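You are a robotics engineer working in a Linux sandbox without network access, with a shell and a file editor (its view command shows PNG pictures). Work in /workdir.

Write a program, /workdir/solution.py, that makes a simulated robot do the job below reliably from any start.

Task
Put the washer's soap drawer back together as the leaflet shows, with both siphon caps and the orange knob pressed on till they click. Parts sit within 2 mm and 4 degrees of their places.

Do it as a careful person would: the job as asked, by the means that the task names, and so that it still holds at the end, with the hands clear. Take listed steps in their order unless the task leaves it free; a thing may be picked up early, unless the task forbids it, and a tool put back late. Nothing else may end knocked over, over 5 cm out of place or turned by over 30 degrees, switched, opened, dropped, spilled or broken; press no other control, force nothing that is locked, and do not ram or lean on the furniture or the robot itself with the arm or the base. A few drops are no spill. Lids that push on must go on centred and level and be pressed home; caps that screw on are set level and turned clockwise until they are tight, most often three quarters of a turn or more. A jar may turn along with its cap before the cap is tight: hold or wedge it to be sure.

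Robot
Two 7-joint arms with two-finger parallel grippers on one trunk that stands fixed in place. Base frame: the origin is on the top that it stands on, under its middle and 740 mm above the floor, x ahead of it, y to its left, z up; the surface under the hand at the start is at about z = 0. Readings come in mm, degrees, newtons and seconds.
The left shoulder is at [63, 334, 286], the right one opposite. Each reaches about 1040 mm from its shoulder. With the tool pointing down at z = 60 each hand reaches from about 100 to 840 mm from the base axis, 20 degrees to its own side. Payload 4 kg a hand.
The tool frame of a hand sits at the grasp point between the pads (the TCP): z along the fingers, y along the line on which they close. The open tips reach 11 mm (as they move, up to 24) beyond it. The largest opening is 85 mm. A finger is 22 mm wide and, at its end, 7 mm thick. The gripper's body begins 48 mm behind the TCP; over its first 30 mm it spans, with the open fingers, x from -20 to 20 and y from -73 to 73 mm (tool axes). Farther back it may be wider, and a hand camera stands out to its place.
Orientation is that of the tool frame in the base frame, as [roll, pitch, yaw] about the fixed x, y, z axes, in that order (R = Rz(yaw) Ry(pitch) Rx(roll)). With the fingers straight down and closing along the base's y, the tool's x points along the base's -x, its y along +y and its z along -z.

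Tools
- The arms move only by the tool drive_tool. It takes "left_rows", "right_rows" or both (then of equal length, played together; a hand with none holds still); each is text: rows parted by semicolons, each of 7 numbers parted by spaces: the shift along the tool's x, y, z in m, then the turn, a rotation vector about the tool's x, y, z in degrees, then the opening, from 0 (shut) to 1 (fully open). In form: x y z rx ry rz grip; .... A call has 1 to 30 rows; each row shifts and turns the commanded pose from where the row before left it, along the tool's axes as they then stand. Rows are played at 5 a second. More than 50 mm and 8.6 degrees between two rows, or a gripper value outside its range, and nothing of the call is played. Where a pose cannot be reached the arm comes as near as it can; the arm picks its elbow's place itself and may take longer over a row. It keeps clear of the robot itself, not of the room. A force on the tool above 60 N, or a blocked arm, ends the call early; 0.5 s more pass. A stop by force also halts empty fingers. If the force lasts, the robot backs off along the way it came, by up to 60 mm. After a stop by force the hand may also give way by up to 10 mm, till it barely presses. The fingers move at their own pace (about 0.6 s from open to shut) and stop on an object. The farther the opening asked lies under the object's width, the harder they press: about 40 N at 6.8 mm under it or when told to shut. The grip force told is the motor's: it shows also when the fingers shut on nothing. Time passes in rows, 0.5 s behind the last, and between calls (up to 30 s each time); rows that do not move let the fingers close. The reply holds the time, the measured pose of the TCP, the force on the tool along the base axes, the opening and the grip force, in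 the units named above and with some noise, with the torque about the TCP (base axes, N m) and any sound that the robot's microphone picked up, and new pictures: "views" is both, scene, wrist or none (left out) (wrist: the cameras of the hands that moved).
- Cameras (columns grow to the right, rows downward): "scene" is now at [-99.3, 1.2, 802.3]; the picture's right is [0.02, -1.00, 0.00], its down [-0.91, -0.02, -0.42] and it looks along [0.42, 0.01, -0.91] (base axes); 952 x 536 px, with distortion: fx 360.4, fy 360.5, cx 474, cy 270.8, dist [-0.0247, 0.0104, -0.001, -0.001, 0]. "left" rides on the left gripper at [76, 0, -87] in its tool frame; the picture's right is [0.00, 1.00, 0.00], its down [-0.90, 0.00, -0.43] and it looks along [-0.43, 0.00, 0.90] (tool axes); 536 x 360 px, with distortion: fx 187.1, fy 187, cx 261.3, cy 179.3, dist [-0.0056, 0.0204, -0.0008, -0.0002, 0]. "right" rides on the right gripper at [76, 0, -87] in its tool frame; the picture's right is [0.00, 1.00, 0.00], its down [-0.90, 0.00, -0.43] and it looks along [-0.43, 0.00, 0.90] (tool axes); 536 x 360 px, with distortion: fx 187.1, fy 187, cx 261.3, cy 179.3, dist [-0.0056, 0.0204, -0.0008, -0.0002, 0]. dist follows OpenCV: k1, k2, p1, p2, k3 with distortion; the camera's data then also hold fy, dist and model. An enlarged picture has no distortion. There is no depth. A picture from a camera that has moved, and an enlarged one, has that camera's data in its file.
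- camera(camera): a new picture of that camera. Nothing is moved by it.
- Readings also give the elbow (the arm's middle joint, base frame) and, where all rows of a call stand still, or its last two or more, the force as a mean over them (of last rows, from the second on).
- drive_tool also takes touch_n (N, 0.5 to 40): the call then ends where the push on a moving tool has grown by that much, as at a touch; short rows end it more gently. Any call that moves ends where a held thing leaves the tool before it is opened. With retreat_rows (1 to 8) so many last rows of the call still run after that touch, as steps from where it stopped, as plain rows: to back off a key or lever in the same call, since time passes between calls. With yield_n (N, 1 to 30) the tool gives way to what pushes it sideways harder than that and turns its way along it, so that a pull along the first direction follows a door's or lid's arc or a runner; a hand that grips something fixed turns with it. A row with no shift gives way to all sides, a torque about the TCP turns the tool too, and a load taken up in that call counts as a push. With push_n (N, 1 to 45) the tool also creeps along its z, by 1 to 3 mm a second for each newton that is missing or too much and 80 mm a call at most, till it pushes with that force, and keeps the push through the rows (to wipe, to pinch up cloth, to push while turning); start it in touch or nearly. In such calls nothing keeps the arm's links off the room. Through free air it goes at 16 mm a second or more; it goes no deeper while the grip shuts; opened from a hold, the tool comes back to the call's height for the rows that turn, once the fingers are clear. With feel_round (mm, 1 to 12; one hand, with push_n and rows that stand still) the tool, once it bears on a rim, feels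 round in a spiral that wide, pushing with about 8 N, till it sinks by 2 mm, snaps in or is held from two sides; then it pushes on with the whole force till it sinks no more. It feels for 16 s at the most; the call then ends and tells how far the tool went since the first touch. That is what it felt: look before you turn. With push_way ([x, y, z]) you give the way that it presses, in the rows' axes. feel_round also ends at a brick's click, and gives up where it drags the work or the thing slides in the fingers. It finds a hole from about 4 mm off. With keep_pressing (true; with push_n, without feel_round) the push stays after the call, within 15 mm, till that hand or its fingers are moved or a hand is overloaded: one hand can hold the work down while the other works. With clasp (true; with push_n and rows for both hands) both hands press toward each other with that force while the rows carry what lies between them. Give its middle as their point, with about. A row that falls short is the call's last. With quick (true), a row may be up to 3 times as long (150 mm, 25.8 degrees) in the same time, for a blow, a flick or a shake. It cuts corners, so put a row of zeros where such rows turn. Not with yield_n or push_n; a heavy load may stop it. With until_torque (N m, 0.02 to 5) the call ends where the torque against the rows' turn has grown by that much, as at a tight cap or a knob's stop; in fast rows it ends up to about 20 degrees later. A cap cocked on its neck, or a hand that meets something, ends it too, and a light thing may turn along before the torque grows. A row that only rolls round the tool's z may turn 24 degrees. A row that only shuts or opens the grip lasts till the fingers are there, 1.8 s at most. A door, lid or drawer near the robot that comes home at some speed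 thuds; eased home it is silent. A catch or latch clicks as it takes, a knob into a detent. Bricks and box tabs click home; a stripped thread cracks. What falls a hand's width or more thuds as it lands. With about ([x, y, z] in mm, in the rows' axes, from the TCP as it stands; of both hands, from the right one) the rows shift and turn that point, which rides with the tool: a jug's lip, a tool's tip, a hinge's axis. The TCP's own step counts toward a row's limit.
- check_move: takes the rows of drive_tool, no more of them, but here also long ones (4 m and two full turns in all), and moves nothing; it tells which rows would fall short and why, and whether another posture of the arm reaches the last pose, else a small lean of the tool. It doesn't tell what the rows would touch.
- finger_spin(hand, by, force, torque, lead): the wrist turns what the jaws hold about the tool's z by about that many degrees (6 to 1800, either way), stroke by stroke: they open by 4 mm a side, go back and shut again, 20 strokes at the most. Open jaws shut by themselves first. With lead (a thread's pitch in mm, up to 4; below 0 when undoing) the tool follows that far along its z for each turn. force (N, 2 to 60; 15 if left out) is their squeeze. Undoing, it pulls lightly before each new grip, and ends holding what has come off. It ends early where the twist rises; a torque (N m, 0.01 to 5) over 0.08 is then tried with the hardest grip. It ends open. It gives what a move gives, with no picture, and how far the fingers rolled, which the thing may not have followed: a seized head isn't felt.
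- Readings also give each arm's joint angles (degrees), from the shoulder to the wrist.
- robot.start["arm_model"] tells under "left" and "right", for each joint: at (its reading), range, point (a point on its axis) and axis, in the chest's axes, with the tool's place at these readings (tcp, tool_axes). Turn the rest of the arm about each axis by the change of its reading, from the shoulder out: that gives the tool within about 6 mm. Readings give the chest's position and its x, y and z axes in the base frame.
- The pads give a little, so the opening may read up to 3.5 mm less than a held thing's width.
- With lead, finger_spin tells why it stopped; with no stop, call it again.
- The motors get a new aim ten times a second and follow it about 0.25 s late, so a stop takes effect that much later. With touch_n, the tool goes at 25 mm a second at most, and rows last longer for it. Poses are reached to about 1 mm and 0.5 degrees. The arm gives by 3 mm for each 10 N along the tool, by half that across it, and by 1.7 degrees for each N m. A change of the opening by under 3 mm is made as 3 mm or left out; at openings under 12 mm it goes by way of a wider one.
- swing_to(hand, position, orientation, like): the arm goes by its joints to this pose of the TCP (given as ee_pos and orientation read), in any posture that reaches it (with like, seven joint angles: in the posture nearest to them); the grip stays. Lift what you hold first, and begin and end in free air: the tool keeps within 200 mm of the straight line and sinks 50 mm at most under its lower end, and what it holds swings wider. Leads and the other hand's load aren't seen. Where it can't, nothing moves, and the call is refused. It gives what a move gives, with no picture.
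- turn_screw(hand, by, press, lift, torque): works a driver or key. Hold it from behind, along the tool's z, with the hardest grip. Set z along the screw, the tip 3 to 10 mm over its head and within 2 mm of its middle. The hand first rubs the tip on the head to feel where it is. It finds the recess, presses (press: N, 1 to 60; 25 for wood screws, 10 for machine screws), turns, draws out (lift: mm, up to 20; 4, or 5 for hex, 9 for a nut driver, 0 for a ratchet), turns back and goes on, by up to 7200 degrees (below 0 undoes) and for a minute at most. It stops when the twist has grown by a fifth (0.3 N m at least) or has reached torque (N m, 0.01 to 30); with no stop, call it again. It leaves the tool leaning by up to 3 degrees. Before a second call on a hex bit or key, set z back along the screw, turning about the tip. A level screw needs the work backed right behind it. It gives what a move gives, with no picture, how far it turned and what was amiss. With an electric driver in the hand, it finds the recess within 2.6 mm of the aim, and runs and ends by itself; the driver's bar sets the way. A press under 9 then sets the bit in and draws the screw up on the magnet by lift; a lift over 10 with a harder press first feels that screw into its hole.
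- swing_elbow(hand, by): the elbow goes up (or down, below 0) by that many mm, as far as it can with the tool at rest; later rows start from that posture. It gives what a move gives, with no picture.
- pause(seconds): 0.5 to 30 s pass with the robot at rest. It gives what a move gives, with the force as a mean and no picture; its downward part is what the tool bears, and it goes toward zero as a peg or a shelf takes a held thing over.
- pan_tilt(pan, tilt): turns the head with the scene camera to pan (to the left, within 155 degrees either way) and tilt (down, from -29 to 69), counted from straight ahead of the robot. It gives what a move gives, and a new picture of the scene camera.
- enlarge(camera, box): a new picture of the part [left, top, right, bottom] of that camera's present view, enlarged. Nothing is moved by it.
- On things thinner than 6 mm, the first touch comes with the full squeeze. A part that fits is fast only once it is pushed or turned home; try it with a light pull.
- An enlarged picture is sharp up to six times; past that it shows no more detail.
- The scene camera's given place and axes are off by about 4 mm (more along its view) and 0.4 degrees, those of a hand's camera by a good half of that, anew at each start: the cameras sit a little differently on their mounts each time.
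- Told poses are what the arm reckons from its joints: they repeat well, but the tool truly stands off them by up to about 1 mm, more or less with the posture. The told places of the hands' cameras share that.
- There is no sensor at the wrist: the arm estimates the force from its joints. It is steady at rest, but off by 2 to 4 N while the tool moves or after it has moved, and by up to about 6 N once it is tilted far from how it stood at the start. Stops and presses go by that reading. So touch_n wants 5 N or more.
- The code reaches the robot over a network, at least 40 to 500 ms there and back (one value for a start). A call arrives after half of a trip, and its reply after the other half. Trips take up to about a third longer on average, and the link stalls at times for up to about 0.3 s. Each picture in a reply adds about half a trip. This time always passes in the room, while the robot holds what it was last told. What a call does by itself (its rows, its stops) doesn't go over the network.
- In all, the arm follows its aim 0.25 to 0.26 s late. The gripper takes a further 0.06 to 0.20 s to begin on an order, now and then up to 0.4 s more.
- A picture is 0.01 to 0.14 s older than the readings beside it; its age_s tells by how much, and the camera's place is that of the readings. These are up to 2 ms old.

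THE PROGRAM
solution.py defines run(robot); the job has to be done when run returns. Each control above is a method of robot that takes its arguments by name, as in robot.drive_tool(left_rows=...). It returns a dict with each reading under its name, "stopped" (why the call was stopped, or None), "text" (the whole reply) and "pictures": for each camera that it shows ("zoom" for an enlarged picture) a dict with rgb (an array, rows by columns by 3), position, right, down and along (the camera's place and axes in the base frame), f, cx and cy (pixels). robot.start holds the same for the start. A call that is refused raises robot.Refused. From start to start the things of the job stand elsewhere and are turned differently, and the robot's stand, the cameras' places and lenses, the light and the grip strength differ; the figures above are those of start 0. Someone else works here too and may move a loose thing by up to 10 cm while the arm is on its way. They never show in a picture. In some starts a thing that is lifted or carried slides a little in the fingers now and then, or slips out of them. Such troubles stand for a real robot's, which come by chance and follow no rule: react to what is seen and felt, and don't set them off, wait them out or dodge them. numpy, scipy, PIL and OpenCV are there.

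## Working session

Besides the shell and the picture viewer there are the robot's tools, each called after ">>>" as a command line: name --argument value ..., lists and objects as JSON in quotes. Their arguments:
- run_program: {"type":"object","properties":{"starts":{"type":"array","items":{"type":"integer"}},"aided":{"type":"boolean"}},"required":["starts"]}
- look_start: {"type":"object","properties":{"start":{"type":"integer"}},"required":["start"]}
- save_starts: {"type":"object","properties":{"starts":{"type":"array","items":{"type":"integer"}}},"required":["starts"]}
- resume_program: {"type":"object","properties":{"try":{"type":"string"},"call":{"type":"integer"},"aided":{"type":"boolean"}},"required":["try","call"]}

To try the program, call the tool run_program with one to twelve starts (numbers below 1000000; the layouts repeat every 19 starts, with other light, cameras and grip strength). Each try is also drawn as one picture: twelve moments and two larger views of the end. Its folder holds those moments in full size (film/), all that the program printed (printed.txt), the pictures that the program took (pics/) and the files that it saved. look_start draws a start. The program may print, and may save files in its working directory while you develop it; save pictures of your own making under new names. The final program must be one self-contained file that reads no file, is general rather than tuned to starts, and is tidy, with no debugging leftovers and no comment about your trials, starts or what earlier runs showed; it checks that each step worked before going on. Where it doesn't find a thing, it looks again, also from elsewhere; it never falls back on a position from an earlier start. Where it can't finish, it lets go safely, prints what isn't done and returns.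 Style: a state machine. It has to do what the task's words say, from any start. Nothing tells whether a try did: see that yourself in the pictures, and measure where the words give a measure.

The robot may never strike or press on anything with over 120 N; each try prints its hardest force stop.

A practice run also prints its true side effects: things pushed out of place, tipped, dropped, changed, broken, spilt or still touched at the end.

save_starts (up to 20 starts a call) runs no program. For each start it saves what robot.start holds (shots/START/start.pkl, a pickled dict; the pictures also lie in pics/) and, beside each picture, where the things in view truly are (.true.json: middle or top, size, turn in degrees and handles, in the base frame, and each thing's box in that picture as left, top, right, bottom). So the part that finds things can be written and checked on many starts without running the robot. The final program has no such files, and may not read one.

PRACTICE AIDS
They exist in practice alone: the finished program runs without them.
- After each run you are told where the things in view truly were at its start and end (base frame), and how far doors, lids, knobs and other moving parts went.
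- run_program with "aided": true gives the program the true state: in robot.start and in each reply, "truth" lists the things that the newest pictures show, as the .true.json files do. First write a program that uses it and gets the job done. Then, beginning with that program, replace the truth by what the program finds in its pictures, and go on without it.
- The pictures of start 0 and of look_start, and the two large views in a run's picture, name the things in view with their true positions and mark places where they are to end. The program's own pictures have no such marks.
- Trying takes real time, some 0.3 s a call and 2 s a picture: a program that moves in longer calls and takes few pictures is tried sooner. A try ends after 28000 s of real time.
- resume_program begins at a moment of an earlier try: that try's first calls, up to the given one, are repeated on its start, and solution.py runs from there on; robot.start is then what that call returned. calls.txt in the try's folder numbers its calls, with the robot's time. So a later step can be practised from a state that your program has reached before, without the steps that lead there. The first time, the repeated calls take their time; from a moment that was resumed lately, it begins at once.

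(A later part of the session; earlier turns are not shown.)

```bash
cd /workdir && cat src/pa_job.py src/debug.py build.sh
```

```text
# -------------------------------------------------------------------- the job

TOUCH = 8.0
PRESSES = (22.0, 34.0, 45.0)
NUDGES = ((0, 0), (0, 0), (0.8, 0), (-0.8, 0), (0, 0.8), (0, -0.8))
SETBACKS_PER_PART = 4


class Job:
    """The state machine. Each state is a method that returns the next one, or None at the end."""

    def __init__(self, robot):
        self.bench = Bench(robot)
        self.setbacks = collections.Counter()
        self.part = None
        self.arm = self.grip = self.pick = None
        self.target, self.misses = None, 0

    def run(self):
        state = self.survey
        while state:
            try:
                state = state()
            except (Setback, self.bench.robot.Refused) as setback:
                print(f"{self.part.name if self.part else 'survey'}: {setback}")
                self.setbacks[self.part] += 1
                state = self.recover if self.setbacks[self.part] < SETBACKS_PER_PART else self.give_up

    # -- helpers

    def park(self, *arms):
        for arm in arms or self.bench.arms:
            arm.swing(arm.rest, self.bench.obstacles(arm))

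    def move(self, arm, posture):
        """Swings an arm to a posture, once the other one, if it is idle, is out of the way."""
        if arm is None:
            raise Setback("no arm reaches there")
        other = self.bench.other(arm)
        if not other.load:
            self.park(other)
        arm.swing(posture, self.bench.obstacles(arm))

    def tool_at(self, height):
        """The tool's pose that holds the part this far above its seat."""
        return raised(self.target, height) @ invert(self.arm.held)

    def height(self):
        """How far the held part is above its seat."""
        return (self.arm.T @ self.arm.held)[2, 3] - self.target[2, 3]

    def check_hold(self):
        arm, width = self.arm, self.grip.width
        if not max(width - 4, 0.8) < arm.opening < width + 3:
            raise Setback("it is not in the fingers")

    def fit_load(self, pictures, drift):
        """Measures how the part sits between the fingers. Tells whether it has slid there."""
        arm, part = self.arm, self.part
        self.check_hold()
        before, pads, screens = arm.T @ arm.held, arm.T @ shift(z=14), self.bench.screens(part)
        fit = Fit(part.shape, before, pictures, (2, 0.7, 2, 0.7, 3, 0.7), 5, screens, pads, drift)
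        if fit.support < 0.62:
            turned = [pads @ turn(Y, angle) @ invert(pads) @ before for angle in range(-90, 91, 15)]
            wide = [Fit(part.shape, T, pictures, (6, 0.7, 6, 0.7, 8, 0.7), 12, screens, pads, drift) for T in turned]
            fit = max(wide + [fit], key=lambda fit: fit.evidence)
        if fit.support < 0.45:
            raise Setback("it does not show in the fingers")
        part.T, arm.held = fit.T, invert(arm.T) @ fit.T
        slid = np.any(np.greater(part.apart(invert(self.grip.T), arm.held), (4, 7)))
        if slid:
            self.grip = Grip(invert(arm.held), self.grip.width, 0, self.grip.placing)
        return slid

    def seat_pictures(self):
        """Pictures of the part and its seat from both hands and the head, set right by the tub."""
        bench, part, pictures = self.bench, self.part, []
        tub = apply(bench.tub, [(x, y, 40) for x in (-120, 110) for y in (-85, 85)])
        for arm in (*bench.arms, None):
            if arm is None or np.abs(arm.joints - arm.rest).max() > 3:
                views = [bench.close_up(arm, np.vstack([tub, part.corners()]))]
                if part.size.max() < 150:
                    views.append(bench.close_up(arm, part.corners()))
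                pictures += bench.anchor(views, part)[-1:]
        if not pictures:
            raise Setback("the tub does not show")
        return pictures

    # -- states

    def survey(self):
        """Finds the board, and learns how the three cameras sit on their mounts."""
        bench = self.bench
        self.park()
        for pan, tilt in ((0, 62), (0, 69), (20, 55), (-20, 55)):
            rough = find_board(bench.turn_head(pan, tilt))
            fit = None if rough is None else Fit(STATION, rough, [bench.head], (10, 10, 6, 0.4, 0.4, 2), 20)
            if fit and fit.support > 0.4:
                break
        else:
            raise Setback("the board does not show")
        bench.tub = shift(*fit.T[:2, 3]) @ turn(Z, yaw_of(fit.T))
        pictures = [bench.overview()]
        bench.find_leaflet(pictures[0])
        centre = apply(bench.tub, [(0, 0, 40)])
        for arm in bench.arms:
            bearing = np.degrees(np.arctan2(*(centre[0] - arm.chain.shoulder)[1::-1]))
            for azimuth in bearing + np.array([90, 180, 270]):
                self.move(*plan_view(bench, [arm], centre, [slanting(azimuth + a, 20) for a in (0, 30, -30)], 270))
                pictures.append(bench.close_up(arm, centre, 145))
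        bench.mounts, bench.tub = calibrate(STATION, bench.tub, pictures)
        for picture in pictures:
            bench.learn_white(picture)
        return self.next_step

    def next_step(self):
        self.part = next((part for part in self.bench.parts if not part.placed), None)
        return self.locate if self.part else self.finish

    def locate(self):
        """Finds the loose parts with the head's camera."""
        self.park()
        self.bench.look_round()
        if self.part.T is None:
            raise Setback("it does not show")
        return self.inspect

    def inspect(self):
        """Measures the part and its near neighbours from two sides."""
        bench, part = self.bench, self.part
        points = apply(part.T, part.shape.points)
        near = [p for p in bench.parts if not p.placed and p.solids().gaps(points).min() < 45]
        pictures = {p: [bench.close_up(None, p.corners())] for p in near}
        if part.round:
            across = part.T[:3, 2] if abs(part.T[2, 2]) < 0.8 else X
        else:
            across = np.cross(Z, part.T[:3, np.argmax(part.size)])
        bearing = np.degrees(np.arctan2(across[1], across[0]))
        for azimuth in (bearing, bearing + 180):
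            sights = [slanting(azimuth + a, zenith) for zenith in (38, 22) for a in (15, -15, 45, -45)]
            arm, posture = plan_view(bench, bench.arms, thinned(points, 10), sights, 185 + part.size.max() / 5,
                                     bench.screens(part) + MAST)
            self.move(arm, posture)
            for p in near:
                pictures[p].append(bench.close_up(arm, p.corners()))
            if part.shape is LONG:
                pictures[part].append(bench.close_up(arm, part.middle(), 48))
        for p in near:
            fit = bench.measure(p, p.guesses, pictures[p])
            if fit.support > 0.5:
                p.T = p.canonical(fit.T)
            elif p is part:
                raise Setback("it is not where it showed before")
        return self.approach

    def approach(self):
        """Chooses a grip, goes over the part and makes sure that it still lies there."""
        bench, part = self.bench, self.part
        picks = plain_picks(bench, part)
        if not picks:
            raise Setback("there is no room for the fingers")
        self.pick = plan_pick(bench, part, picks) or picks[0]
        self.arm, self.grip = self.pick.arm, self.pick.grip
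        self.arm.fingers(self.pick.opening)
        self.move(self.arm, self.pick.posture)
        picture = bench.close_up(self.arm, part.corners())
        fit = Fit(part.shape, part.T, [picture], (1.5, 1.5, 0.1, 0.1, 0.1, 0.3), 5, bench.screens(part))
        if fit.support < 0.45:
            raise Setback("it has been moved")
        part.T = fit.T
        return self.take

    def close_on(self, arm, grip):
        """Brings the open fingers round the part, by feel, and shuts them."""
        G = self.part.T @ grip.T
        arm.drive(backed(G, 35))
        arm.trim(backed(G, 35), [Z * 20], 0.7)
        if not arm.drive(G, 3, touch_n=TOUCH) and distance(arm.T, G)[0] > 3:
            arm.drive(backed(G, STANDOFF), 6)
            raise Setback("the fingers met something")
        arm.fingers(0)
        if not max(grip.width - 4, 0.8) < arm.opening < grip.width + 3:
            arm.fingers(grip.opening(10))
            arm.drive(backed(G, STANDOFF), 6)
            raise Setback("the fingers missed it")
        held = invert(arm.T) @ self.part.T
        arm.load, arm.held = self.part, shift(y=-apply(held, grip.T[:3, 3])[1]) @ held
        self.arm, self.grip = arm, grip

    def take(self):
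        arm = self.arm
        self.close_on(arm, self.grip)
        start = arm.T
        arm.drive(raised(start, 16), 3)
        arm.drive(raised(start, LIFT), 10)
        self.check_hold()
        return self.carry if self.grip.placing else self.hand_over

    def hand_over(self):
        """Passes a part that lay on its side to the other hand, which takes it by its top."""
        bench, part = self.bench, self.part
        giver, giving, taker = self.arm, self.grip, bench.other(self.arm)
        self.park(taker)
        plan = plan_hand_over(bench, giver, part, giving, {})
        if not plan:
            return self.set_down
        self.move(giver, plan.giving)
        part.T = giver.T @ giver.held
        if self.fit_load([bench.close_up(giver, part.corners(), 25)], 0):
            return self.hand_over
        taker.fingers(plan.grip.opening(12))
        self.move(taker, plan.taking)
        if self.fit_load([bench.close_up(arm, part.corners()) for arm in bench.arms], 1.0):
            return self.hand_over
        part.T = Fit(part.shape, part.T, [bench.close_up(taker, part.corners())], (1, 1, 1, 0.1, 0.1, 0.1), 3).T
        self.close_on(taker, plan.grip)
        giver.load = None
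        giver.fingers(giving.opening(10))
        giver.drive(backed(giver.T, STANDOFF), 8)
        self.check_hold()
        return self.carry

    def carry(self):
        """Brings the part over its seat, and the other hand's camera beside it."""
        bench, part, arm = self.bench, self.part, self.arm
        place = plan_place(bench, arm, part, arm.held, self.grip)
        if not place:
            return self.set_down
        self.target, self.misses = place.T, 0
        self.move(arm, place.posture)
        self.check_hold()
        arm.drive(self.tool_at(part.travel + 25), 8)
        part.T = arm.T @ arm.held
        helper, points = bench.other(arm), thinned(apply(raised(self.target, part.travel + HOVER), part.shape.points), 10)
        bearing = np.degrees(np.arctan2(*(points[0] - helper.chain.shoulder)[1::-1]))
        side = arm.T[:3, 0]
        bearings = sorted(range(0, 360, 30), key=lambda a: abs(slanting(a, 90) @ side))[:10]
        sights = [slanting(a, zenith) for a in bearings for zenith in (58, 70)]
        screens = arm.shape().solids.moved(self.tool_at(part.travel + HOVER)) + bench.screens(part)
        sweep = sum((arm.shape().solids.moved(self.tool_at(h)) for h in (0, part.travel + STANDOFF)), NOTHING)
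        helper, posture = plan_view(bench, [helper], points, sights, 270, screens, sweep)
        if helper:
            self.move(helper, posture)
        return self.align

    def align(self):
        """Lines the part up just over its guides."""
        arm, part = self.arm, self.part
        for _ in range(4):
            part.T = arm.T @ arm.held
            if self.fit_load(self.seat_pictures(), 0.2):
                arm.drive(raised(arm.T, STANDOFF), 8)
                return self.carry
            goal = shift(*NUDGES[self.misses]) @ self.tool_at(part.travel + HOVER)
            feet = apply(arm.held, [(x, y, 0) for x in (part.shape.low[0], part.shape.high[0])
                                    for y in (part.shape.low[1], part.shape.high[1])])
            close = np.linalg.norm(apply(arm.T, feet) - apply(goal, feet), axis=1).max() < 2
            if not close and not arm.drive(goal, 4, touch_n=TOUCH):
                raise Setback("it met something above its place")
            arm.trim(goal, feet)
            if close:
                return self.insert
        raise Setback("it does not come to rest over its place")

    def insert(self):
        """Lowers the part by feel."""
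        arm, part = self.arm, self.part
        arm.drive(raised(arm.T, -self.height() - 2), 1.5, touch_n=TOUCH)
        self.check_hold()
        if part.round and self.height() < part.travel - 4:
            return self.press
        if self.height() < 1.5:
            return self.release
        return self.back_out

    def back_out(self):
        self.arm.drive(raised(self.arm.T, self.part.travel + HOVER - self.height()), 3)
        self.misses += 1
        if self.misses == len(NUDGES):
            raise Setback("it does not go into its place")
        return self.align

    def press(self):
        """Presses a cap or the knob on, harder each time, till it clicks."""
        if any(self.arm.press(force) for force in PRESSES):
            return self.release
        raise Setback("it does not click")

    def release(self):
        arm, part = self.arm, self.part
        part.T, arm.load = self.target, None
        arm.fingers(self.grip.opening(8))
        arm.drive(raised(arm.T, 25), 4)
        arm.drive(raised(arm.T, STANDOFF - 25), 10)
        return self.check

    def check(self):
        """Measures whether the part sits in its place."""
        bench, part = self.bench, self.part
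        fit = Fit(part.shape, part.T, self.seat_pictures(), (1.5, 1.5, 2.5, 1.5, 1.5, 1.5), 5, bench.screens(part), drift=0.2)
        off, angle = part.apart(fit.T, self.target)
        if fit.support < 0.4 or off > 1.8 or angle > 3.5:
            raise Setback("it does not sit in its place")
        part.placed = True
        return self.next_step

    def set_down(self):
        """Lays the part on a free spot, to take it anew."""
        self.lay_down(self.arm)
        raise Setback("laid down to be taken anew")

    def lay_down(self, arm):
        place = plan_set_down(self.bench, arm)
        if not place:
            raise Setback("there is no free spot")
        self.move(arm, place.posture)
        G = place.T @ invert(arm.held)
        if arm.drive(raised(G, 15), 5, touch_n=TOUCH):
            arm.drive(raised(G, -4), 1.5, touch_n=TOUCH)
        arm.load.T, arm.load = place.T, None
        arm.fingers(min(arm.opening + 14, 85))
        arm.drive(raised(arm.T, LIFT), 8)

    def clear_hands(self):
        """Lifts both hands clear and lays down what they still hold."""
        for arm in self.bench.arms:
            if arm.load and arm.opening < 0.8:
                arm.load.T, arm.load = None, None
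            if arm.T[2, 3] < 150:
                arm.drive(raised(arm.T, 150 - arm.T[2, 3]), 5)
        for arm in self.bench.arms:
            if arm.load:
                self.lay_down(arm)

    def recover(self):
        self.clear_hands()
        return self.next_step if self.bench.mounts else self.survey

    def give_up(self):
        for step in (self.clear_hands, self.park):
            try:
                step()
            except (Setback, self.bench.robot.Refused) as setback:
                print(setback)
        print("Not done:", ", ".join(part.name for part in self.bench.parts if not part.placed))

    def finish(self):
        self.park()
        print("The soap drawer is together.")


def run(robot):
    Job(robot).run()


# ======================= DEV ONLY =======================
import time, pickle, traceback, sys
np.set_printoptions(precision=2,suppress=True,linewidth=200)
_log=open('log.txt','w');_all=open('all.txt','w');_now=[0.0,0];_t0=time.time()
def log(*a):
    _log.write('%6.1f #%d '%(_now[0],_now[1])+' '.join(str(x) for x in a)+'\n');_log.flush()
def vec(T): return np.r_[T[:3,3],spin_vector(T[:3,:3])]
def overlay(pic,shape,T,hidden):
    im=pic.rgb.copy()
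    pts=apply(T,shape.outline(apply(invert(T),pic.eye))[0])
    pts=pts[~(hidden.hide(pts,pic.eye)|pic.cover.hide(pts,pic.eye,1.))]
    for u in pic.project(pts):
        if abs(u).max()<1e4: cv2.circle(im,tuple(np.rint(u*8).astype(int).tolist()),5,(255,0,0),-1,cv2.LINE_AA,3)
    return cv2.resize(im,(536,int(536*im.shape[0]/im.shape[1])),interpolation=cv2.INTER_AREA)
def dump(tag,fit,extra=None):
    name='d%04d_%s'%(_now[1],tag.replace(' ','_'))
    ims=[overlay(p,fit.shape,shift(*np.c_[p.T[:3,:2],unit(apply(fit.T,fit.shape.middle)-p.eye)]@fit.change[6+3*i:9+3*i])@fit.T,fit.hidden_by) for i,p in enumerate(fit.pictures)]
    M=np.zeros((358,536*len(ims),3),np.uint8)
    for i,im in enumerate(ims): M[:im.shape[0],536*i:536*i+536]=im[:358]
    cv2.imwrite(name+'.jpg',M[:,:,::-1],[1,92])
    ps=[dict(p.__dict__,_blurred={},cover=(p.cover.planes,p.cover.corners)) for p in fit.pictures]
    pickle.dump(dict(pictures=ps,T=fit.T,first=fit.first,frame=fit.frame,spread=fit.spread,hidden=(fit.hidden_by.planes,fit.hidden_by.corners),extra=extra),open(name+'.pkl','wb'))
class Spy:
    def __init__(s,r): s.r=r;s.start=r.start;s.Refused=r.Refused;s.truth={}
    def __getattr__(s,n):
        f=getattr(s.r,n)
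        def g(**k):
            try: r=f(**k)
            except s.r.Refused as e:
                log('   REFUSED',n,e,k);raise
            _now[0]=r.get('time_s',_now[0]);_now[1]+=1
            if 'left_ee_pos' in r and n!='enlarge': _all.write('#%d %.1f %s %s\n'%(_now[1],_now[0],n,{a:b for a,b in k.items() if a not in('position','orientation')} if n!='drive_tool' else list(k))+''.join('    %s %s %s q %s F %s w %s\n'%(h[0],r[h+'_ee_pos'],r[h+'_orientation'],r[h+'_joint angles'],r[h+'_force'],r[h+'_width']) for h in('left','right')));_all.flush()
            extra=[l for l in r['text'].split('\n') if any(w in l.lower() for w in ('leant','sound','heard','click','thud','short of','fell short'))]
            if r.get('stopped') or extra or 'push_n' in k:
                h='left' if 'left_rows' in k or k.get('hand')=='left' else 'right'
                log('   >',n,h,{a:b for a,b in k.items() if 'rows' not in a and a not in('position','orientation','like','hand')},str(r.get('stopped'))[:70],extra,'p',r[h+'_ee_pos'],'F',r[h+'_force'],'w',r[h+'_width'])
            t=r.get('truth')
            if t:
                for x in (t['things'] if isinstance(t,dict) else t): s.truth[x['name']]=x
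            return r
        return g
_fits=[]
_Fit=Fit.__init__
def _f(s,*a,**k):
    _Fit(s,*a,**k);_fits.append(s);del _fits[:-16]
Fit.__init__=_f
def wrap(cls,name,after):
    f=getattr(cls,name)
    def g(s,*a,**k):
        r=None
        try:
            r=f(s,*a,**k);return r
        finally: after(s,r,*a,**k)
    g.__name__=name
    setattr(cls,name,g)
def _measure(b,fit,part,guesses,pictures):
    if fit:
        log('   measure',part.name,'sup %.2f'%fit.support,b.scores,'mid',apply(fit.T,part.shape.middle),'rot',vec(fit.T)[3:],'drift',fit.change[6:].round(1));dump('measure '+part.name,fit,guesses)
wrap(Bench,'measure',_measure)
wrap(Bench,'anchor',lambda b,r,ps,part:log('   anchor',ps[0].camera,'sup %.2f n %d'%(_fits[-1].support,_fits[-1].count),_fits[-1].change[:6]))
def _load(j,r,ps,d):
    f=([x for x in _fits if x.T is j.part.T]+[max(_fits[-14:],key=lambda f:f.evidence)])[0]
    if f.shape is j.part.shape:
        log('   load sup %.2f n %d'%(f.support,f.count),'chg',f.change[:6],'drift',f.change[6:].round(1),'vs grip',vec(j.arm.held@j.grip.T),'w',j.arm.opening,'SLID' if r else '');dump('load '+j.part.name,f)
wrap(Job,'fit_load',_load)
def _last(tag):
    def h(j,r):
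        f=_fits[-1]
        if f.shape is j.part.shape:
            log('   '+tag,'sup %.2f n %d'%(f.support,f.count),'chg',f.change[:6]);dump(tag+' '+j.part.name,f)
    return h
wrap(Job,'approach',_last('pre'));wrap(Job,'check',_last('check'))
wrap(Job,'approach',lambda j,r:j.pick and log('   pick',j.pick.arm.name,'cost %.1f'%j.pick.cost,'grip',vec(j.pick.grip.T),j.pick.opening))
wrap(Job,'survey',lambda j,r:log('   tub',vec(j.bench.tub),{k:vec(v) for k,v in j.bench.mounts.items()}))
wrap(Job,'locate',lambda j,r:log('   at',{p.name[:6]:None if p.T is None else p.middle().round().astype(int).tolist() for p in j.bench.parts if not p.placed}))
def _off(j,r):
    if j.arm.load: log('   off',vec(invert(j.target)@j.arm.T@j.arm.held),'yaw %.0f'%yaw_of(j.target))
wrap(Job,'align',_off);wrap(Job,'insert',_off);wrap(Job,'press',_off)
def _state(name):
    f=getattr(Job,name)
    def g(s):
        log(name.upper(),s.part.name if s.part else '')
        try: return f(s)
        except Setback as e:
            log('!! SETBACK',e);raise
    setattr(Job,name,g)
for _n in 'survey locate inspect approach take hand_over carry align insert back_out press release check set_down recover give_up finish'.split():
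    if hasattr(Job,_n): _state(_n)
_cfg={}
#CFG
def run(robot):
    try:
        job=Job(Spy(robot))
        if 'setup' in _cfg: _cfg['setup'](job)
        job.run()
    except Exception:
        log(traceback.format_exc());print(traceback.format_exc()[-600:])
    log('END real %.0f cpu %.0f'%(time.time()-_t0,time.process_time()))
#!/bin/bash
# usage: build.sh final | dev [cfgfile]
cd /workdir
cat src/p[0-9a-z]_*.py > solution.py
if [ "$1" != final ]; then cat src/debug.py >> solution.py; [ -n "$2" ] && cat $2 >> solution.py; fi
python3 -m py_compile solution.py && wc solution.py
```

```bash
cd /workdir && cat runs/009_start1/log.txt | cut -c1-330; cat dev.py stack.py ed.py
```

```text
   0.0 #0 SURVEY 
  46.4 #22    tub [330.02  40.29  -0.04  -0.     0.     0.01] {'left': array([ 0.91, -1.31,  5.58,  0.  , -0.01, -0.09]), 'right': array([ 0.89, -1.39, -0.39,  0.28, -0.25, -0.1 ]), 'scene': array([ 0.22, -0.96, -2.98,  0.42, -0.19,  0.11])}
  46.4 #22 LOCATE yellow siphon cap
  53.3 #25    at {'yellow': [516, -335, 12], 'blue s': [424, -358, 10], 'orange': [377, -237, 20], 'long d': [320, 216, 34], 'green ': [265, 326, 41], 'short ': [365, 326, 39], 'soften': [362, -135, 22], 'drawer': [221, -200, 45]}
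  53.3 #25 INSPECT yellow siphon cap
  69.6 #32    measure yellow siphon cap sup 0.88 [249, 158] mid [ 517.62 -334.67   10.4 ] rot [-67.09  65.01  54.96] drift [ 0.1 -0.4 -3.2  0.1 -0.7 -2.4 -0.8 -0.2 -1.8]
  69.6 #32 APPROACH yellow siphon cap
  78.0 #36    pre sup 0.88 n 268 chg [-0.56 -0.98  0.   -0.01  0.   -0.  ]
  78.0 #36    pick right cost 11.7 grip [-16.46   0.     8.     0.    90.     0.  ] 34.8
  78.0 #36 TAKE yellow siphon cap
  87.6 #41 HAND_OVER yellow siphon cap
  99.5 #46    load sup 0.94 n 134 chg [-0.55 -0.59 -0.53  0.02 -0.73  0.  ] drift [-0.  0.  0.] vs grip [-0.1  -0.59 -0.54  0.12 -0.33 -0.1 ] w 19.2 
 104.6 #50    load sup 0.80 n 329 chg [-0.76 -0.05  0.71 -0.    0.98  0.02] drift [-0.4 -0.1 -3.5  0.1  0.1 -2.1] vs grip [-1.11 -0.64  0.18  0.12  0.65 -0.09] w 19.2 
 116.0 #58 CARRY yellow siphon cap
 132.5 #62 ALIGN yellow siphon cap
 132.5 #64    anchor left sup 0.86 n 600 [ 0.12  0.02  0.34 -0.03 -0.03 -0.02]
 132.5 #66    anchor right sup 0.86 n 754 [-0.45 -0.02  0.53  0.17  0.17  0.05]
 132.5 #68    anchor scene sup 0.79 n 1203 [-0.12  0.01  0.38  0.01 -0.31  0.  ]
 132.5 #68    load sup 0.79 n 356 chg [-0.16 -0.25 -0.55 -0.6   0.03 -0.02] drift [ 0.  -0.1 -0.4 -0.2  0.1 -1.5  0.1  0.2 -0.9] vs grip [-0.2  -0.39 -0.13 -0.69  0.34 -0.11] w 20.8 
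 135.2 #71    anchor left sup 0.80 n 564 [ 0.28 -0.02  0.2   0.02 -0.12 -0.03]
 135.2 #73    anchor right sup 0.85 n 673 [-0.02 -0.33  1.26  0.51  0.09 -0.01]
 135.2 #75    anchor scene sup 0.81 n 1113 [-0.16 -0.01  0.46  0.04 -0.37 -0.02]
 135.2 #75    load sup 0.80 n 356 chg [ 0.11 -0.28  0.33 -0.29 -0.13  0.01] drift [-0.  -0.1 -0.5 -0.1  0.1 -1.1  0.1  0.1  0.2] vs grip [-0.05 -0.75  0.21 -0.97  0.2  -0.11] w 20.8 
 137.2 #76    off [ 0.4   0.1  36.79  0.4   0.07 -0.2 ] yaw 90
 137.2 #76 INSERT yellow siphon cap
 143.2 #77    > drive_tool left {'touch_n': 8.0} stopped in row 26 (left hand): the force on the tool changed by as muc [] p [399.5, -2.1, 66.9] F [-0.6, -0.1, 1.6] w 20.8
 143.2 #77    off [ 0.3  -0.1   2.99  0.4   0.07 -0.2 ] yaw 90
 143.2 #77 PRESS yellow siphon cap
 145.1 #78    > drive_tool left {'push_n': 22.0} None [] p [400.0, -2.5, 66.5] F [-3.2, 3.0, 21.9] w 20.8
 146.9 #79    > drive_tool left {'push_n': 34.0} None ['heard: snap'] p [400.7, -2.5, 60.4] F [-2.9, 4.9, 30.6] w 20.8
 148.7 #80    > drive_tool left {'push_n': 45.0} None [] p [402.3, -2.6, 45.6] F [-3.6, 7.3, 36.2] w 20.3
 148.7 #80    off [ -0.63  -3.32 -18.32  -0.1    0.57  -0.2 ] yaw 90
 148.7 #80 !! SETBACK it does not click
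 148.7 #80 RECOVER yellow siphon cap
 160.7 #84    > swing_to left {} stopped (left hand): the held thing left the tool; the commanded pose  [] p [125.5, -137.9, 135.7] F [0.2, -1.4, -0.6] w 0.0
 160.7 #84 !! SETBACK a swing was stopped: stopped (left hand): the held thing left the tool; the commanded pose is now the measured one
 160.7 #84 RECOVER yellow siphon cap
 161.9 #85 LOCATE yellow siphon cap
 167.9 #88    at {'yellow': [204, -193, 30], 'blue s': [424, -358, 10], 'orange': [377, -237, 20], 'long d': [251, -178, 34], 'green ': [265, 326, 41], 'short ': [365, 326, 34], 'soften': [359, -134, 28], 'drawer': [327, 215, 57]}
 167.9 #88 INSPECT yellow siphon cap
 192.5 #99    measure yellow siphon cap sup 0.26 [-54, -85] mid [ 204.85 -191.05   29.23] rot [  3.18 -10.33   9.95] drift [ 0.9 -0.2 -2.9  0.2  0.2 -1.2 -0.3 -0.7  0.9]
 192.5 #99 !! SETBACK it is not where it showed before
 192.5 #99 RECOVER yellow siphon cap
 195.7 #100 LOCATE yellow siphon cap
 199.6 #103    at {'yellow': None, 'blue s': [424, -358, 10], 'orange': [377, -237, 20], 'long d': [201, -73, 30], 'green ': [265, 325, 41], 'short ': [365, 326, 34], 'soften': [362, -135, 22], 'drawer': [314, 206, 46]}
 199.6 #103 !! SETBACK it does not show
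 199.6 #103 GIVE_UP yellow siphon cap
 207.6 #105 END real 298 cpu 26
import os
os.environ["OMP_NUM_THREADS"]="1";os.environ["OPENBLAS_NUM_THREADS"]="1"
import glob,time
from util import loadstart,loadpic,save,mosaic,lab,P,pickle,json
for f in sorted(glob.glob('/workdir/src/p[0-9a-z]_*.py')):
    exec(compile(open(f).read(),f,'exec'),globals())
np.set_printoptions(precision=2,suppress=True,linewidth=200)
def overlay(pic,items,k=2,hidden=NOTHING,crop=None):
    im=cv2.resize(pic.rgb,None,fx=k,fy=k,interpolation=cv2.INTER_CUBIC)
    for shape,T in items:
        pts=apply(T,shape.outline(apply(invert(T),pic.eye))[0])
        pts=pts[~(hidden.hide(pts,pic.eye)|pic.cover.hide(pts,pic.eye,1.))]
        for u in pic.project(pts):
            if abs(u).max()<1e4: cv2.circle(im,tuple(np.rint(((u+.5)*k-.5)*8).astype(int).tolist()),6,(255,0,0),-1,cv2.LINE_AA,3)
    return im
def vec(T): return np.r_[T[:3,3],spin_vector(T[:3,:3])]
def R2(run,s,n): return pickle.load(open(f'/workdir/runs/{run:03d}_start{s}/{n}.pkl','rb'))
def prof(p,T,a,b,w=(0,0,0),thr=4):
    a=np.array(a,float);b=np.array(b,float);n=int(np.linalg.norm(b-a)/0.05)
    Xs=np.linspace(a,b,n);v=0
    for k in np.linspace(-1,1,7):
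        uv=p.project(apply(T,Xs+k*np.array(w)));v=v+np.stack([ndimage.map_coordinates(p.rgb[...,c].astype(float),[uv[:,1],uv[:,0]],order=3) for c in range(3)],1)/7
    px=np.linalg.norm(uv[-1]-uv[0])/n
    g=ndimage.gaussian_filter1d(v,0.4/px,axis=0,order=1)/px;m=np.linalg.norm(g,axis=1)/1.73
    k=int(np.argmax(abs(b-a)))
    return ' '.join('%.1f(%+d)'%(Xs[i][k],m[i]*np.sign(g[i].sum())) for i in range(1,n-1) if m[i]>thr and m[i]>=m[i-1] and m[i]>m[i+1])
def truth(s,name):
    return [t for t in json.load(open(f'/workdir/shots/{s}/pics/000_scene.true.json'))['things'] if t['name']==name][0]
NAMES={'yellow siphon cap':'yellow siphon cap','blue siphon cap':'blue siphon cap','orange knob':'orange release knob','long divider':'long grey divider','green gate':'green liquid gate','short divider':'short white divider','softener cover':'blue softener cover','drawer front':'white drawer front'}
class Fake:
    def __init__(s,n): s.start=loadstart(n)
def bench7(s):
    b=Bench(Fake(s))
    for a in b.arms: a.joints=a.rest; a.T=a.chain.forward(a.rest)[0][0]
    p=b._picture(R2(7,s,'s'),'scene')
    T=Fit(STATION,find_board(p),[p],(10,10,6,.4,.4,2),20).T
    T=shift(*T[:2,3])@turn(Z,yaw_of(T))
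    z=b._picture(R2(7,s,'s_all'),'scene')
    ps=[z]+[Picture(R2(7,s,f'{n}{i}'),camera=n) for n in('left','right') for i in range(3)]
    b.mounts,b.tub=calibrate(STATION,T,ps)
    b.learn_white(z);b.find_leaflet(z)
    return b,z
def undump(f):
    d=pickle.load(open(glob.glob(f)[0],'rb'));ps=[]
    for x in d['pictures']:
        p=Picture.__new__(Picture);p.__dict__.update(x);p.cover=Solids(*x['cover']);ps.append(p)
    d['pictures']=ps;d['hidden']=Solids(*d['hidden']);return d
def D(run,s,n): return undump(f'/workdir/runs/{run:03d}_start{s}/d{n:04d}*.pkl')
import sys,cv2,numpy as np,glob
# usage: stack.py run start prefix...   (tiles every 536-px panel, 3 per row)
ims=[]
for a in sys.argv[1:]:
    r,s,p=a.split(':')
    for q in p.split(','):
        for f in sorted(glob.glob(f'runs/{int(r):03d}_start{s}/d{q}*.jpg')):
            im=cv2.imread(f)
            for i in range(im.shape[1]//536):
                t=im[:,536*i:536*i+536].copy();cv2.putText(t,s+' '+f.split('/')[-1][1:18],(4,16),0,.5,(0,255,255),1);ims.append(t)
n=3;R=(len(ims)+n-1)//n;M=np.zeros((358*R,536*n,3),np.uint8)
for k,t in enumerate(ims): M[k//n*358:k//n*358+358,k%n*536:k%n*536+536]=t
cv2.imwrite('v/a.png',M)
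def sub(p,a,b,n=1):
    p='/workdir/src/'+p;s=open(p).read()
    assert s.count(a)>=1,(p,a[:60])
    assert n==0 or s.count(a)==n,(p,a[:60],s.count(a))
    open(p,'w').write(s.replace(a,b))
def between(p,a,b,new):
    p='/workdir/src/'+p;s=open(p).read()
    i=s.index(a);j=s.index(b,i) if b else len(s)
    open(p,'w').write(s[:i]+new+s[j:])
```

```bash
cd /workdir && for s in 3 4 6; do echo "=== $s"; grep -v anchor runs/009_start$s/log.txt | cut -c1-260; done
```

```text
=== 3
   0.0 #0 SURVEY 
  46.0 #22    tub [280.33  40.26   0.12   0.01  -0.01   0.08] {'left': array([-1.44, -1.52,  0.18,  0.33, -0.08, -0.02]), 'right': array([-2.45, -0.31, -3.98,  0.01, -0.21,  0.08]), 'scene': array([-0.  ,  0.43,  1.33, -0.03, -0.48, -0.01])}
  46.0 #22 LOCATE yellow siphon cap
  53.4 #25    at {'yellow': [386, -350, 14], 'blue s': [341, -298, 21], 'orange': [244, -316, 20], 'long d': [272, 252, 16], 'green ': [215, 326, 42], 'short ': [317, 328, 35], 'soften': [377, -157, 23], 'drawer': [172, -200, 45]}
  53.4 #25 INSPECT yellow siphon cap
  74.6 #36    measure yellow siphon cap sup 0.87 [180, 272] mid [ 388.5  -351.27   11.3 ] rot [ 17.51  88.38 -42.45] drift [ 0.3 -0.5 -4.5 -0.4 -0.6 -2.5  0.2 -0.5 -1.7]
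  74.6 #36    measure blue siphon cap sup 0.84 [261, 158] mid [ 340.98 -298.04   20.55] rot [-13.67  87.03   8.87] drift [ 0.3 -0.1 -5.9 -0.4 -0.7 -2.5  0.3 -0.3 -3.2]
  74.6 #36 APPROACH yellow siphon cap
  89.3 #41    pre sup 0.82 n 217 chg [ 0.44 -0.37  0.    0.01  0.01  0.  ]
  89.3 #41    pick right cost 15.1 grip [-18.49   0.    14.2  142.8   -0.   109.58] 27.8
  89.3 #41 TAKE yellow siphon cap
  99.1 #46 HAND_OVER yellow siphon cap
 109.9 #50    load sup 0.78 n 166 chg [ 0.92  0.58 -0.98  0.01 -6.13  0.19] drift [ 0.  -0.  -2.9] vs grip [ 2.5   0.58 -1.45 -0.01 -6.05  0.06] w 19.3 
 114.7 #54    load sup 0.80 n 345 chg [ 0.88 -0.23 -1.67 -0.01 -0.67 -0.13] drift [-0.8  0.4 -1.7  0.3 -0.1 -1.2] vs grip [ 3.56  0.35 -3.09 -0.02 -6.73 -0.07] w 19.3 
 124.8 #60 CARRY yellow siphon cap
 141.8 #64 ALIGN yellow siphon cap
 141.8 #70    load sup 0.77 n 313 chg [ 0.96 -0.45  1.21 -0.18 -0.55 -0.01] drift [-0.   0.  -1.   0.  -0.   0.2  0.   0.   0. ] vs grip [ 0.95 -0.49  1.43 -0.38 -0.57 -0.28] w 20.7 
 147.6 #80    load sup 0.79 n 309 chg [ 0.05 -0.23  0.15  0.06 -0.26 -0.  ] drift [-0.  -0.  -1.  -0.  -0.  -0.3  0.   0.   0. ] vs grip [ 1.06 -0.71  1.59 -0.32 -0.83 -0.28] w 20.7 
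 149.8 #81    off [ 0.43  0.02 36.93 -0.03  0.32 -0.19] yaw -90
 149.8 #81 INSERT yellow siphon cap
 155.9 #82    > drive_tool left {'touch_n': 8.0} stopped in row 26 (left hand): the force on the tool changed by as muc [] p [348.9, -0.9, 72.3] F [0.1, 0.3, 2.5] w 20.7
 155.9 #82    off [ 0.49  0.22  2.84 -0.03 -0.18  0.31] yaw -90
 155.9 #82 PRESS yellow siphon cap
 157.7 #83    > drive_tool left {'push_n': 22.0} None [] p [349.2, -1.6, 72.0] F [-3.4, 4.6, 21.2] w 20.7
 159.5 #84    > drive_tool left {'push_n': 34.0} None ['heard: snap'] p [349.1, -1.9, 67.9] F [-5.4, 6.0, 28.3] w 20.7
 161.4 #85    > drive_tool left {'push_n': 45.0} None [] p [349.1, -4.5, 51.2] F [-6.0, 3.1, 34.6] w 20.4
 161.4 #85    off [  4.56   0.41 -18.25  -0.03  -0.68   0.21] yaw -90
 161.4 #85 !! SETBACK it does not click
 161.4 #85 RECOVER yellow siphon cap
 181.0 #91    > drive_tool left {'touch_n': 8.0} stopped in row 12 (left hand): the force on the tool changed by as muc [] p [261.3, -139.6, 65.7] F [-1.5, -1.8, 1.4] w 20.4
 185.1 #93 LOCATE yellow siphon cap
 192.1 #97    at {'yellow': [273, -144, 30], 'blue s': [341, -298, 21], 'orange': [244, -316, 20], 'long d': [272, 251, 16], 'green ': [215, 326, 42], 'short ': [317, 327, 35], 'soften': [375, -159, 27], 'drawer': [172, -200, 45]}
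 192.1 #97 INSPECT yellow siphon cap
 216.4 #109    measure yellow siphon cap sup 0.67 [157, 125] mid [ 264.07 -139.09   49.81] rot [-0.25  0.1   0.23] drift [ 0.8  0.2 -1.8  0.3  0.5 -3.5 -0.4 -0.   0.8]
 216.4 #109    measure softener cover sup 0.53 [257, -76] mid [ 377.05 -157.38   22.1 ] rot [ -0.15   0.16 -82.95] drift [-0.1 -0.3  1.1 -0.3  0.1  0.5 -0.4  0.4 -0.3]
 216.4 #109 APPROACH yellow siphon cap
 222.9 #113    pre sup 0.77 n 222 chg [-1.84 -0.41  0.01  0.05  0.01 -0.  ]
 222.9 #113    pick right cost 4.9 grip [  0.     0.    47.76 173.87 -46.59   0.  ] 34.8
 222.9 #113 TAKE yellow siphon cap
 233.0 #118 CARRY yellow siphon cap
 239.4 #121 !! SETBACK the left arm finds no clear way
 239.4 #121 RECOVER yellow siphon cap
 252.2 #126    > drive_tool right {'touch_n': 8.0} stopped in row 9 (right hand): the force on the tool changed by as muc [] p [79.8, 140.7, 55.5] F [0.3, -1.0, 1.8] w 20.7
 256.3 #128 LOCATE yellow siphon cap
 262.3 #132    at {'yellow': [85, 147, 21], 'blue s': [341, -298, 21], 'orange': [244, -316, 20], 'long d': [272, 252, 16], 'green ': [215, 326, 42], 'short ': [315, 326, 35], 'soften': [377, -157, 23], 'drawer': [172, -200, 45]}
 262.3 #132 INSPECT yellow siphon cap
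 282.5 #141    measure yellow siphon cap sup 0.48 [74, -11] mid [ 83.1  143.81  30.63] rot [  8.68 -14.05   7.69] drift [-0.4  0.3  1.3 -0.1 -0.2 -1.2  0.3  0.  -1.2]
 282.5 #141 !! SETBACK it is not where it showed before
 282.5 #141 RECOVER yellow siphon cap
 286.0 #142 LOCATE yellow siphon cap
 290.9 #145    at {'yellow': [84, 147, 22], 'blue s': [341, -298, 21], 'orange': [244, -316, 20], 'long d': [272, 252, 16], 'green ': [215, 326, 42], 'short ': [317, 327, 35], 'soften': [377, -157, 23], 'drawer': [172, -200, 45]}
 290.9 #145 INSPECT yellow siphon cap
 311.5 #154    measure yellow siphon cap sup 0.52 [89, -12] mid [ 82.74 144.07  30.55] rot [  8.98 -13.67   3.78] drift [-0.2 -0.1  1.4  0.3 -0.5 -3.4  0.3  0.1 -0.6]
 311.5 #154 APPROACH yellow siphon cap
 320.3 #158    pre sup 0.23 n 192 chg [-1.73 -1.61  0.02 -0.01 -0.   -0.01]
 320.3 #158    pick right cost 8.0 grip [-18.75   0.    41.98   0.   120.     0.  ] 34.8
 320.3 #158 !! SETBACK it has been moved
 320.3 #158 GIVE_UP yellow siphon cap
 328.9 #162 END real 380 cpu 39
=== 4
   0.0 #0 SURVEY 
  44.2 #22    tub [330.21  90.69   0.15   0.02  -0.01  -0.08] {'left': array([ 0.01, -0.73,  3.67,  0.33,  0.28,  0.04]), 'right': array([ 1.69, -0.24,  1.94, -0.04,  0.1 ,  0.08]), 'scene': array([ 0.41, -0.62, -3.92,  0.06, -0.24, -0.35])}
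  44.2 #22 LOCATE yellow siphon cap
  50.9 #25    at {'yellow': [439, -182, 25], 'blue s': [512, -242, 11], 'orange': [368, -306, 11], 'long d': [321, 266, 35], 'green ': [266, 376, 42], 'short ': [366, 375, 40], 'soften': [362, -85, 23], 'drawer': [117, -148, 36]}
  50.9 #25 INSPECT yellow siphon cap
  66.7 #35    measure yellow siphon cap sup 0.86 [295, 208] mid [ 442.53 -182.53   20.42] rot [-54.84  72.65  39.75] drift [ 0.5  0.4 -6.  -0.3  0.  -2.7 -0.1 -0.7 -1.8]
  66.7 #35    measure softener cover sup 0.86 [1178, 483] mid [361.82 -84.73  22.67] rot [-0.05 -0.12 -0.1 ] drift [ 0.2 -0.   2.8  0.1  1.  -0.2 -0.   0.1  0.9]
  66.7 #35 APPROACH yellow siphon cap
  80.3 #41    pre sup 0.87 n 268 chg [ 0.19 -1.04  0.    0.03 -0.02  0.17]
  80.3 #41    pick left cost 11.0 grip [-16.46   0.     8.     0.    90.     0.  ] 34.8
  80.3 #41 TAKE yellow siphon cap
  92.1 #48 HAND_OVER yellow siphon cap
 100.7 #53    load sup 0.85 n 133 chg [-0.16 -1.16  0.1   0.05 -1.34 -0.08] drift [-0.   0.   0.6] vs grip [ 0.03 -1.14 -0.49 -0.15 -1.15 -0.14] w 19.1 
 106.9 #57    load sup 0.68 n 325 chg [ 0.44  0.27 -0.73 -0.01  1.38 -0.06] drift [-0.2 -0.1  0.4 -0.3 -0.7 -4.1] vs grip [ 0.12 -0.88 -1.22 -0.16  0.23 -0.2 ] w 19.1 
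 116.3 #63 CARRY yellow siphon cap
 126.2 #66 !! SETBACK the left arm finds no clear way
 126.2 #66 RECOVER yellow siphon cap
 138.7 #70    > drive_tool right {'touch_n': 8.0} stopped in row 13 (right hand): the force on the tool changed by as mu [] p [389.6, -208.8, 57.1] F [-1.2, -0.7, 1.3] w 20.8
 142.6 #72 LOCATE yellow siphon cap
 146.1 #74    at {'yellow': [390, -208, 29], 'blue s': [512, -242, 11], 'orange': [368, -306, 11], 'long d': [321, 266, 35], 'green ': [265, 376, 42], 'short ': [366, 375, 40], 'soften': [362, -85, 23], 'drawer': [117, -148, 36]}
 146.1 #74 INSPECT yellow siphon cap
 166.8 #83    measure yellow siphon cap sup 0.83 [264, 193] mid [ 389.38 -208.35   29.92] rot [0.09 0.   0.06] drift [-0.2  0.3 -6.7 -1.  -0.2 -2.7 -0.6 -0.6 -2.4]
 166.8 #83 APPROACH yellow siphon cap
 171.5 #87    pre sup 0.74 n 220 chg [ 0.29  0.9   0.   -0.02  0.    0.  ]
 171.5 #87    pick right cost 4.7 grip [  0.     0.    47.76  90.   155.88   0.  ] 34.8
 171.5 #87 TAKE yellow siphon cap
 181.8 #93 CARRY yellow siphon cap
 191.8 #97 ALIGN yellow siphon cap
 191.8 #103    load sup 0.78 n 318 chg [-0.19 -0.36  0.7  -1.08 -0.08 -0.06] drift [-0.  -0.2 -3.4  0.1  0.1 -2.5 -0.1 -0.1  0.8] vs grip [ 0.76 -0.65 -0.08 -1.33 -0.05  0.02] w 21.1 
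 197.2 #114    load sup 0.80 n 319 chg [-0.35 -0.29  0.42 -0.29 -0.06  0.02] drift [-0.  -0.1 -4.8  0.1  0.1 -2.8 -0.1  0.1 -0.3] vs grip [ 0.42 -1.01  0.35 -1.61 -0.12  0.03] w 20.8 
 201.1 #118    off [ 0.15 -0.2  36.58  0.1   0.15 -0.15] yaw -60
 201.1 #118 INSERT yellow siphon cap
 207.2 #119    > drive_tool right {'touch_n': 8.0} stopped in row 26 (right hand): the force on the tool changed by as mu [] p [399.8, 47.9, 66.7] F [-0.7, -0.5, 1.6] w 20.8
 207.2 #119    off [-0.31  0.17  2.48  0.1   0.15 -0.15] yaw -60
 207.2 #119 PRESS yellow siphon cap
 209.1 #120    > drive_tool right {'push_n': 22.0} None ['heard: snap'] p [399.7, 47.9, 65.0] F [-4.4, -5.9, 21.6] w 20.8
 210.9 #121    > drive_tool right {'push_n': 34.0} None [] p [401.3, 51.0, 51.2] F [-4.4, -3.4, 26.0] w 20.8
 212.6 #122    > drive_tool right {'push_n': 45.0} None [] p [401.9, 52.1, 43.3] F [-6.5, -8.3, 45.3] w 20.8
 212.6 #122    off [ -2.29   5.4  -20.92   1.66  -0.57  -0.47] yaw -60
 212.6 #122 !! SETBACK it does not click
 212.6 #122 RECOVER yellow siphon cap
 217.6 #123    > drive_tool right {} None ['heard: pop'] p [402.1, 49.1, 124.1] F [-2.2, 0.1, -0.3] w 20.8
 238.5 #130 LOCATE yellow siphon cap
 243.3 #133    at {'yellow': [406, -212, 29], 'blue s': [512, -242, 11], 'orange': [368, -306, 11], 'long d': [321, 266, 35], 'green ': [266, 376, 42], 'short ': [364, 375, 37], 'soften': [362, -85, 23], 'drawer': [117, -148, 36]}
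 243.3 #133 INSPECT yellow siphon cap
 264.1 #142    measure yellow siphon cap sup 0.84 [274, 198] mid [ 405.34 -212.22   30.03] rot [0.08 0.03 3.83] drift [-0.2  0.2 -6.6 -0.9 -0.3 -2.5 -0.6 -0.6 -2.1]
 264.1 #142 APPROACH yellow siphon cap
 268.6 #146    pre sup 0.72 n 218 chg [ 0.44  0.88  0.   -0.02  0.    0.  ]
 268.6 #146    pick right cost 4.6 grip [  0.     0.    47.76 127.28 127.28   0.  ] 34.8
 268.6 #146 TAKE yellow siphon cap
 277.9 #151 CARRY yellow siphon cap
 283.4 #154 !! SETBACK the left arm finds no clear way
 283.4 #154 RECOVER yellow siphon cap
 297.0 #159    > drive_tool right {'touch_n': 8.0} stopped in row 13 (right hand): the force on the tool changed by as mu [] p [389.7, -209.8, 58.6] F [-0.6, -0.4, 0.8] w 20.8
 301.1 #161 LOCATE yellow siphon cap
 305.6 #164    at {'yellow': [390, -210, 30], 'blue s': [512, -242, 11], 'orange': [368, -306, 11], 'long d': [321, 266, 35], 'green ': [266, 376, 42], 'short ': [366, 375, 40], 'soften': [362, -85, 23], 'drawer': [117, -148, 36]}
 305.6 #164 INSPECT yellow siphon cap
 327.9 #173    measure yellow siphon cap sup 0.83 [266, 194] mid [ 389.74 -210.02   30.15] rot [0.09 0.02 0.78] drift [-0.3  0.3 -7.2 -0.9 -0.2 -2.4 -0.5 -0.6 -2.3]
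 327.9 #173 APPROACH yellow siphon cap
 332.2 #177    pre sup 0.73 n 218 chg [ 0.66  1.2   0.   -0.01 -0.    0.  ]
 332.2 #177    pick right cost 4.7 grip [  0.     0.    47.76 127.28 127.28   0.  ] 34.8
 332.2 #177 TAKE yellow siphon cap
 343.1 #183 CARRY yellow siphon cap
 348.9 #186 !! SETBACK the left arm finds no clear way
 348.9 #186 GIVE_UP yellow siphon cap
 362.2 #191    > drive_tool right {'touch_n': 8.0} stopped in row 12 (right hand): the force on the tool changed by as mu [] p [389.9, -209.3, 58.4] F [0.2, 0.9, 0.7] w 20.8
 370.9 #195 END real 435 cpu 34
=== 6
   0.0 #0 SURVEY 
  48.7 #22    tub [330.16  90.     0.12  -0.01  -0.01  -0.  ] {'left': array([-1.54, -1.49,  2.72,  0.04, -0.04,  0.07]), 'right': array([ 1.66,  0.12,  6.47,  0.07,  0.01, -0.07]), 'scene': array([-0.47,  3.85, -3.32, -0.31, -0.23,  0.36])}
  48.7 #22 LOCATE yellow siphon cap
  56.6 #25    at {'yellow': [418, -254, 20], 'blue s': [395, -309, 11], 'orange': [289, -265, 20], 'long d': [320, 265, 35], 'green ': [265, 376, 42], 'short ': [365, 376, 35], 'soften': [362, -86, 23], 'drawer': [222, -150, 45]}
  56.6 #25 INSPECT yellow siphon cap
  74.2 #35    measure yellow siphon cap sup 0.87 [232, 326] mid [ 417.43 -253.8    20.59] rot [ 68.22  67.36 -70.98] drift [ 0.3  0.1 -4.6 -0.4 -0.5 -1.4 -0.3  0.1 -1.7]
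  74.2 #35    measure blue siphon cap sup 0.83 [178, 264] mid [ 394.62 -308.22   11.53] rot [ 78.53  60.83 -81.01] drift [ 0.4  0.1 -5.9 -0.7 -0.2 -0.7 -0.3  0.3  0.2]
  74.2 #35 APPROACH yellow siphon cap
  84.8 #39    pre sup 0.91 n 268 chg [-0.7   0.33  0.   -0.03  0.   -0.1 ]
  84.8 #39    pick right cost 11.1 grip [-16.46   0.     8.     0.    90.     0.  ] 34.8
  84.8 #39 TAKE yellow siphon cap
  96.0 #44 HAND_OVER yellow siphon cap
 110.4 #48    load sup 0.93 n 132 chg [-0.7  -1.28 -0.15  0.06 -0.61 -0.18] drift [-0.   0.   1.3] vs grip [-0.81 -1.26 -0.94 -0.13 -0.83  0.23] w 19.2 
 116.5 #52    load sup 0.74 n 330 chg [-0.95  0.15  1.08 -0.01  1.27 -0.3 ] drift [-0.3  0.6 -1.8 -0.2 -0.  -1.6] vs grip [-2.1  -1.11  0.16 -0.14  0.44 -0.07] w 19.2 
 128.2 #58 CARRY yellow siphon cap
 148.9 #63 ALIGN yellow siphon cap
 148.9 #69    load sup 0.80 n 367 chg [ 0.21  0.47  0.47 -0.33  0.31 -0.02] drift [-0.  -0.1 -0.2  0.   0.2 -1.9  0.1  0.2 -0.1] vs grip [ 0.52  0.39  0.68 -0.4  -0.05  0.08] w 20.8 
 153.7 #76    load sup 0.77 n 372 chg [-0.4  -0.21  1.09  0.15 -0.14 -0.01] drift [-0.2  0.1 -1.  -0.1  0.   0.8  0.1  0.1  0.4] vs grip [ 0.16  0.21  1.77 -0.26 -0.19  0.06] w 20.8 
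 153.7 #76    off [ 0.32  0.07 36.33  0.   -0.15  0.24] yaw 90
 153.7 #76 INSERT yellow siphon cap
 162.9 #77    > drive_tool left {'touch_n': 8.0} stopped in row 26 (left hand): the force on the tool changed by as muc [] p [399.1, 48.3, 68.0] F [0.1, -0.4, 1.1] w 20.8
 162.9 #77    off [ 0.22 -0.12  2.33  0.   -0.15  0.14] yaw 90
 162.9 #77 PRESS yellow siphon cap
 164.9 #78    > drive_tool left {'push_n': 22.0} None [] p [399.4, 47.8, 67.7] F [-2.8, 2.1, 22.7] w 20.8
 166.9 #79    > drive_tool left {'push_n': 34.0} None ['heard: snap'] p [400.1, 47.9, 62.9] F [-4.4, 6.3, 32.4] w 20.8
 168.9 #80    > drive_tool left {'push_n': 45.0} None [] p [401.7, 47.8, 50.7] F [-5.1, 8.2, 38.6] w 20.5
 168.9 #80    off [ -0.36  -2.98 -14.97  -0.3   -0.05   0.24] yaw 90
 168.9 #80 !! SETBACK it does not click
 168.9 #80 RECOVER yellow siphon cap
 186.0 #85    > swing_to left {} stopped (left hand): the held thing left the tool; the commanded pose  [] p [125.3, -128.1, 137.5] F [0.6, 0.7, 0.6] w 0.0
 186.0 #85 !! SETBACK a swing was stopped: stopped (left hand): the held thing left the tool; the commanded pose is now the measured one
 186.0 #85 RECOVER yellow siphon cap
 187.4 #86 LOCATE yellow siphon cap
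 195.1 #90    at {'yellow': [209, -186, 30], 'blue s': [395, -309, 11], 'orange': [289, -265, 20], 'long d': None, 'green ': [265, 376, 42], 'short ': [365, 376, 35], 'soften': [362, -86, 23], 'drawer': [319, 265, 47]}
 195.1 #90 INSPECT yellow siphon cap
 221.5 #99    measure yellow siphon cap sup 0.26 [-50, -78] mid [ 206.98 -184.27   34.24] rot [ 2.02 -7.96  6.46] drift [ 0.2 -0.1 -2.9  0.2 -0.1  1.5 -0.1 -0.3 -0.8]
 221.5 #99 !! SETBACK it is not where it showed before
 221.5 #99 RECOVER yellow siphon cap
 224.8 #100 LOCATE yellow siphon cap
 229.3 #103    at {'yellow': [175, -192, 30], 'blue s': [395, -309, 11], 'orange': [289, -265, 20], 'long d': [246, -178, 36], 'green ': [265, 376, 42], 'short ': [365, 376, 35], 'soften': [362, -86, 23], 'drawer': [319, 265, 47]}
 229.3 #103 INSPECT yellow siphon cap
 243.4 #107    > swing_to right {} stopped (right hand): the force on the tool passed its limit at 63 N ( [] p [212.4, -169.4, 147.4] F [5.8, -4.0, 7.9] w 31.6
 243.4 #107 !! SETBACK a swing was stopped: stopped (right hand): the force on the tool passed its limit at 63 N (the readings are from after the stop); the commanded pose is now the measured one
 243.4 #107 GIVE_UP yellow siphon cap
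 250.0 #110 END real 355 cpu 26
```

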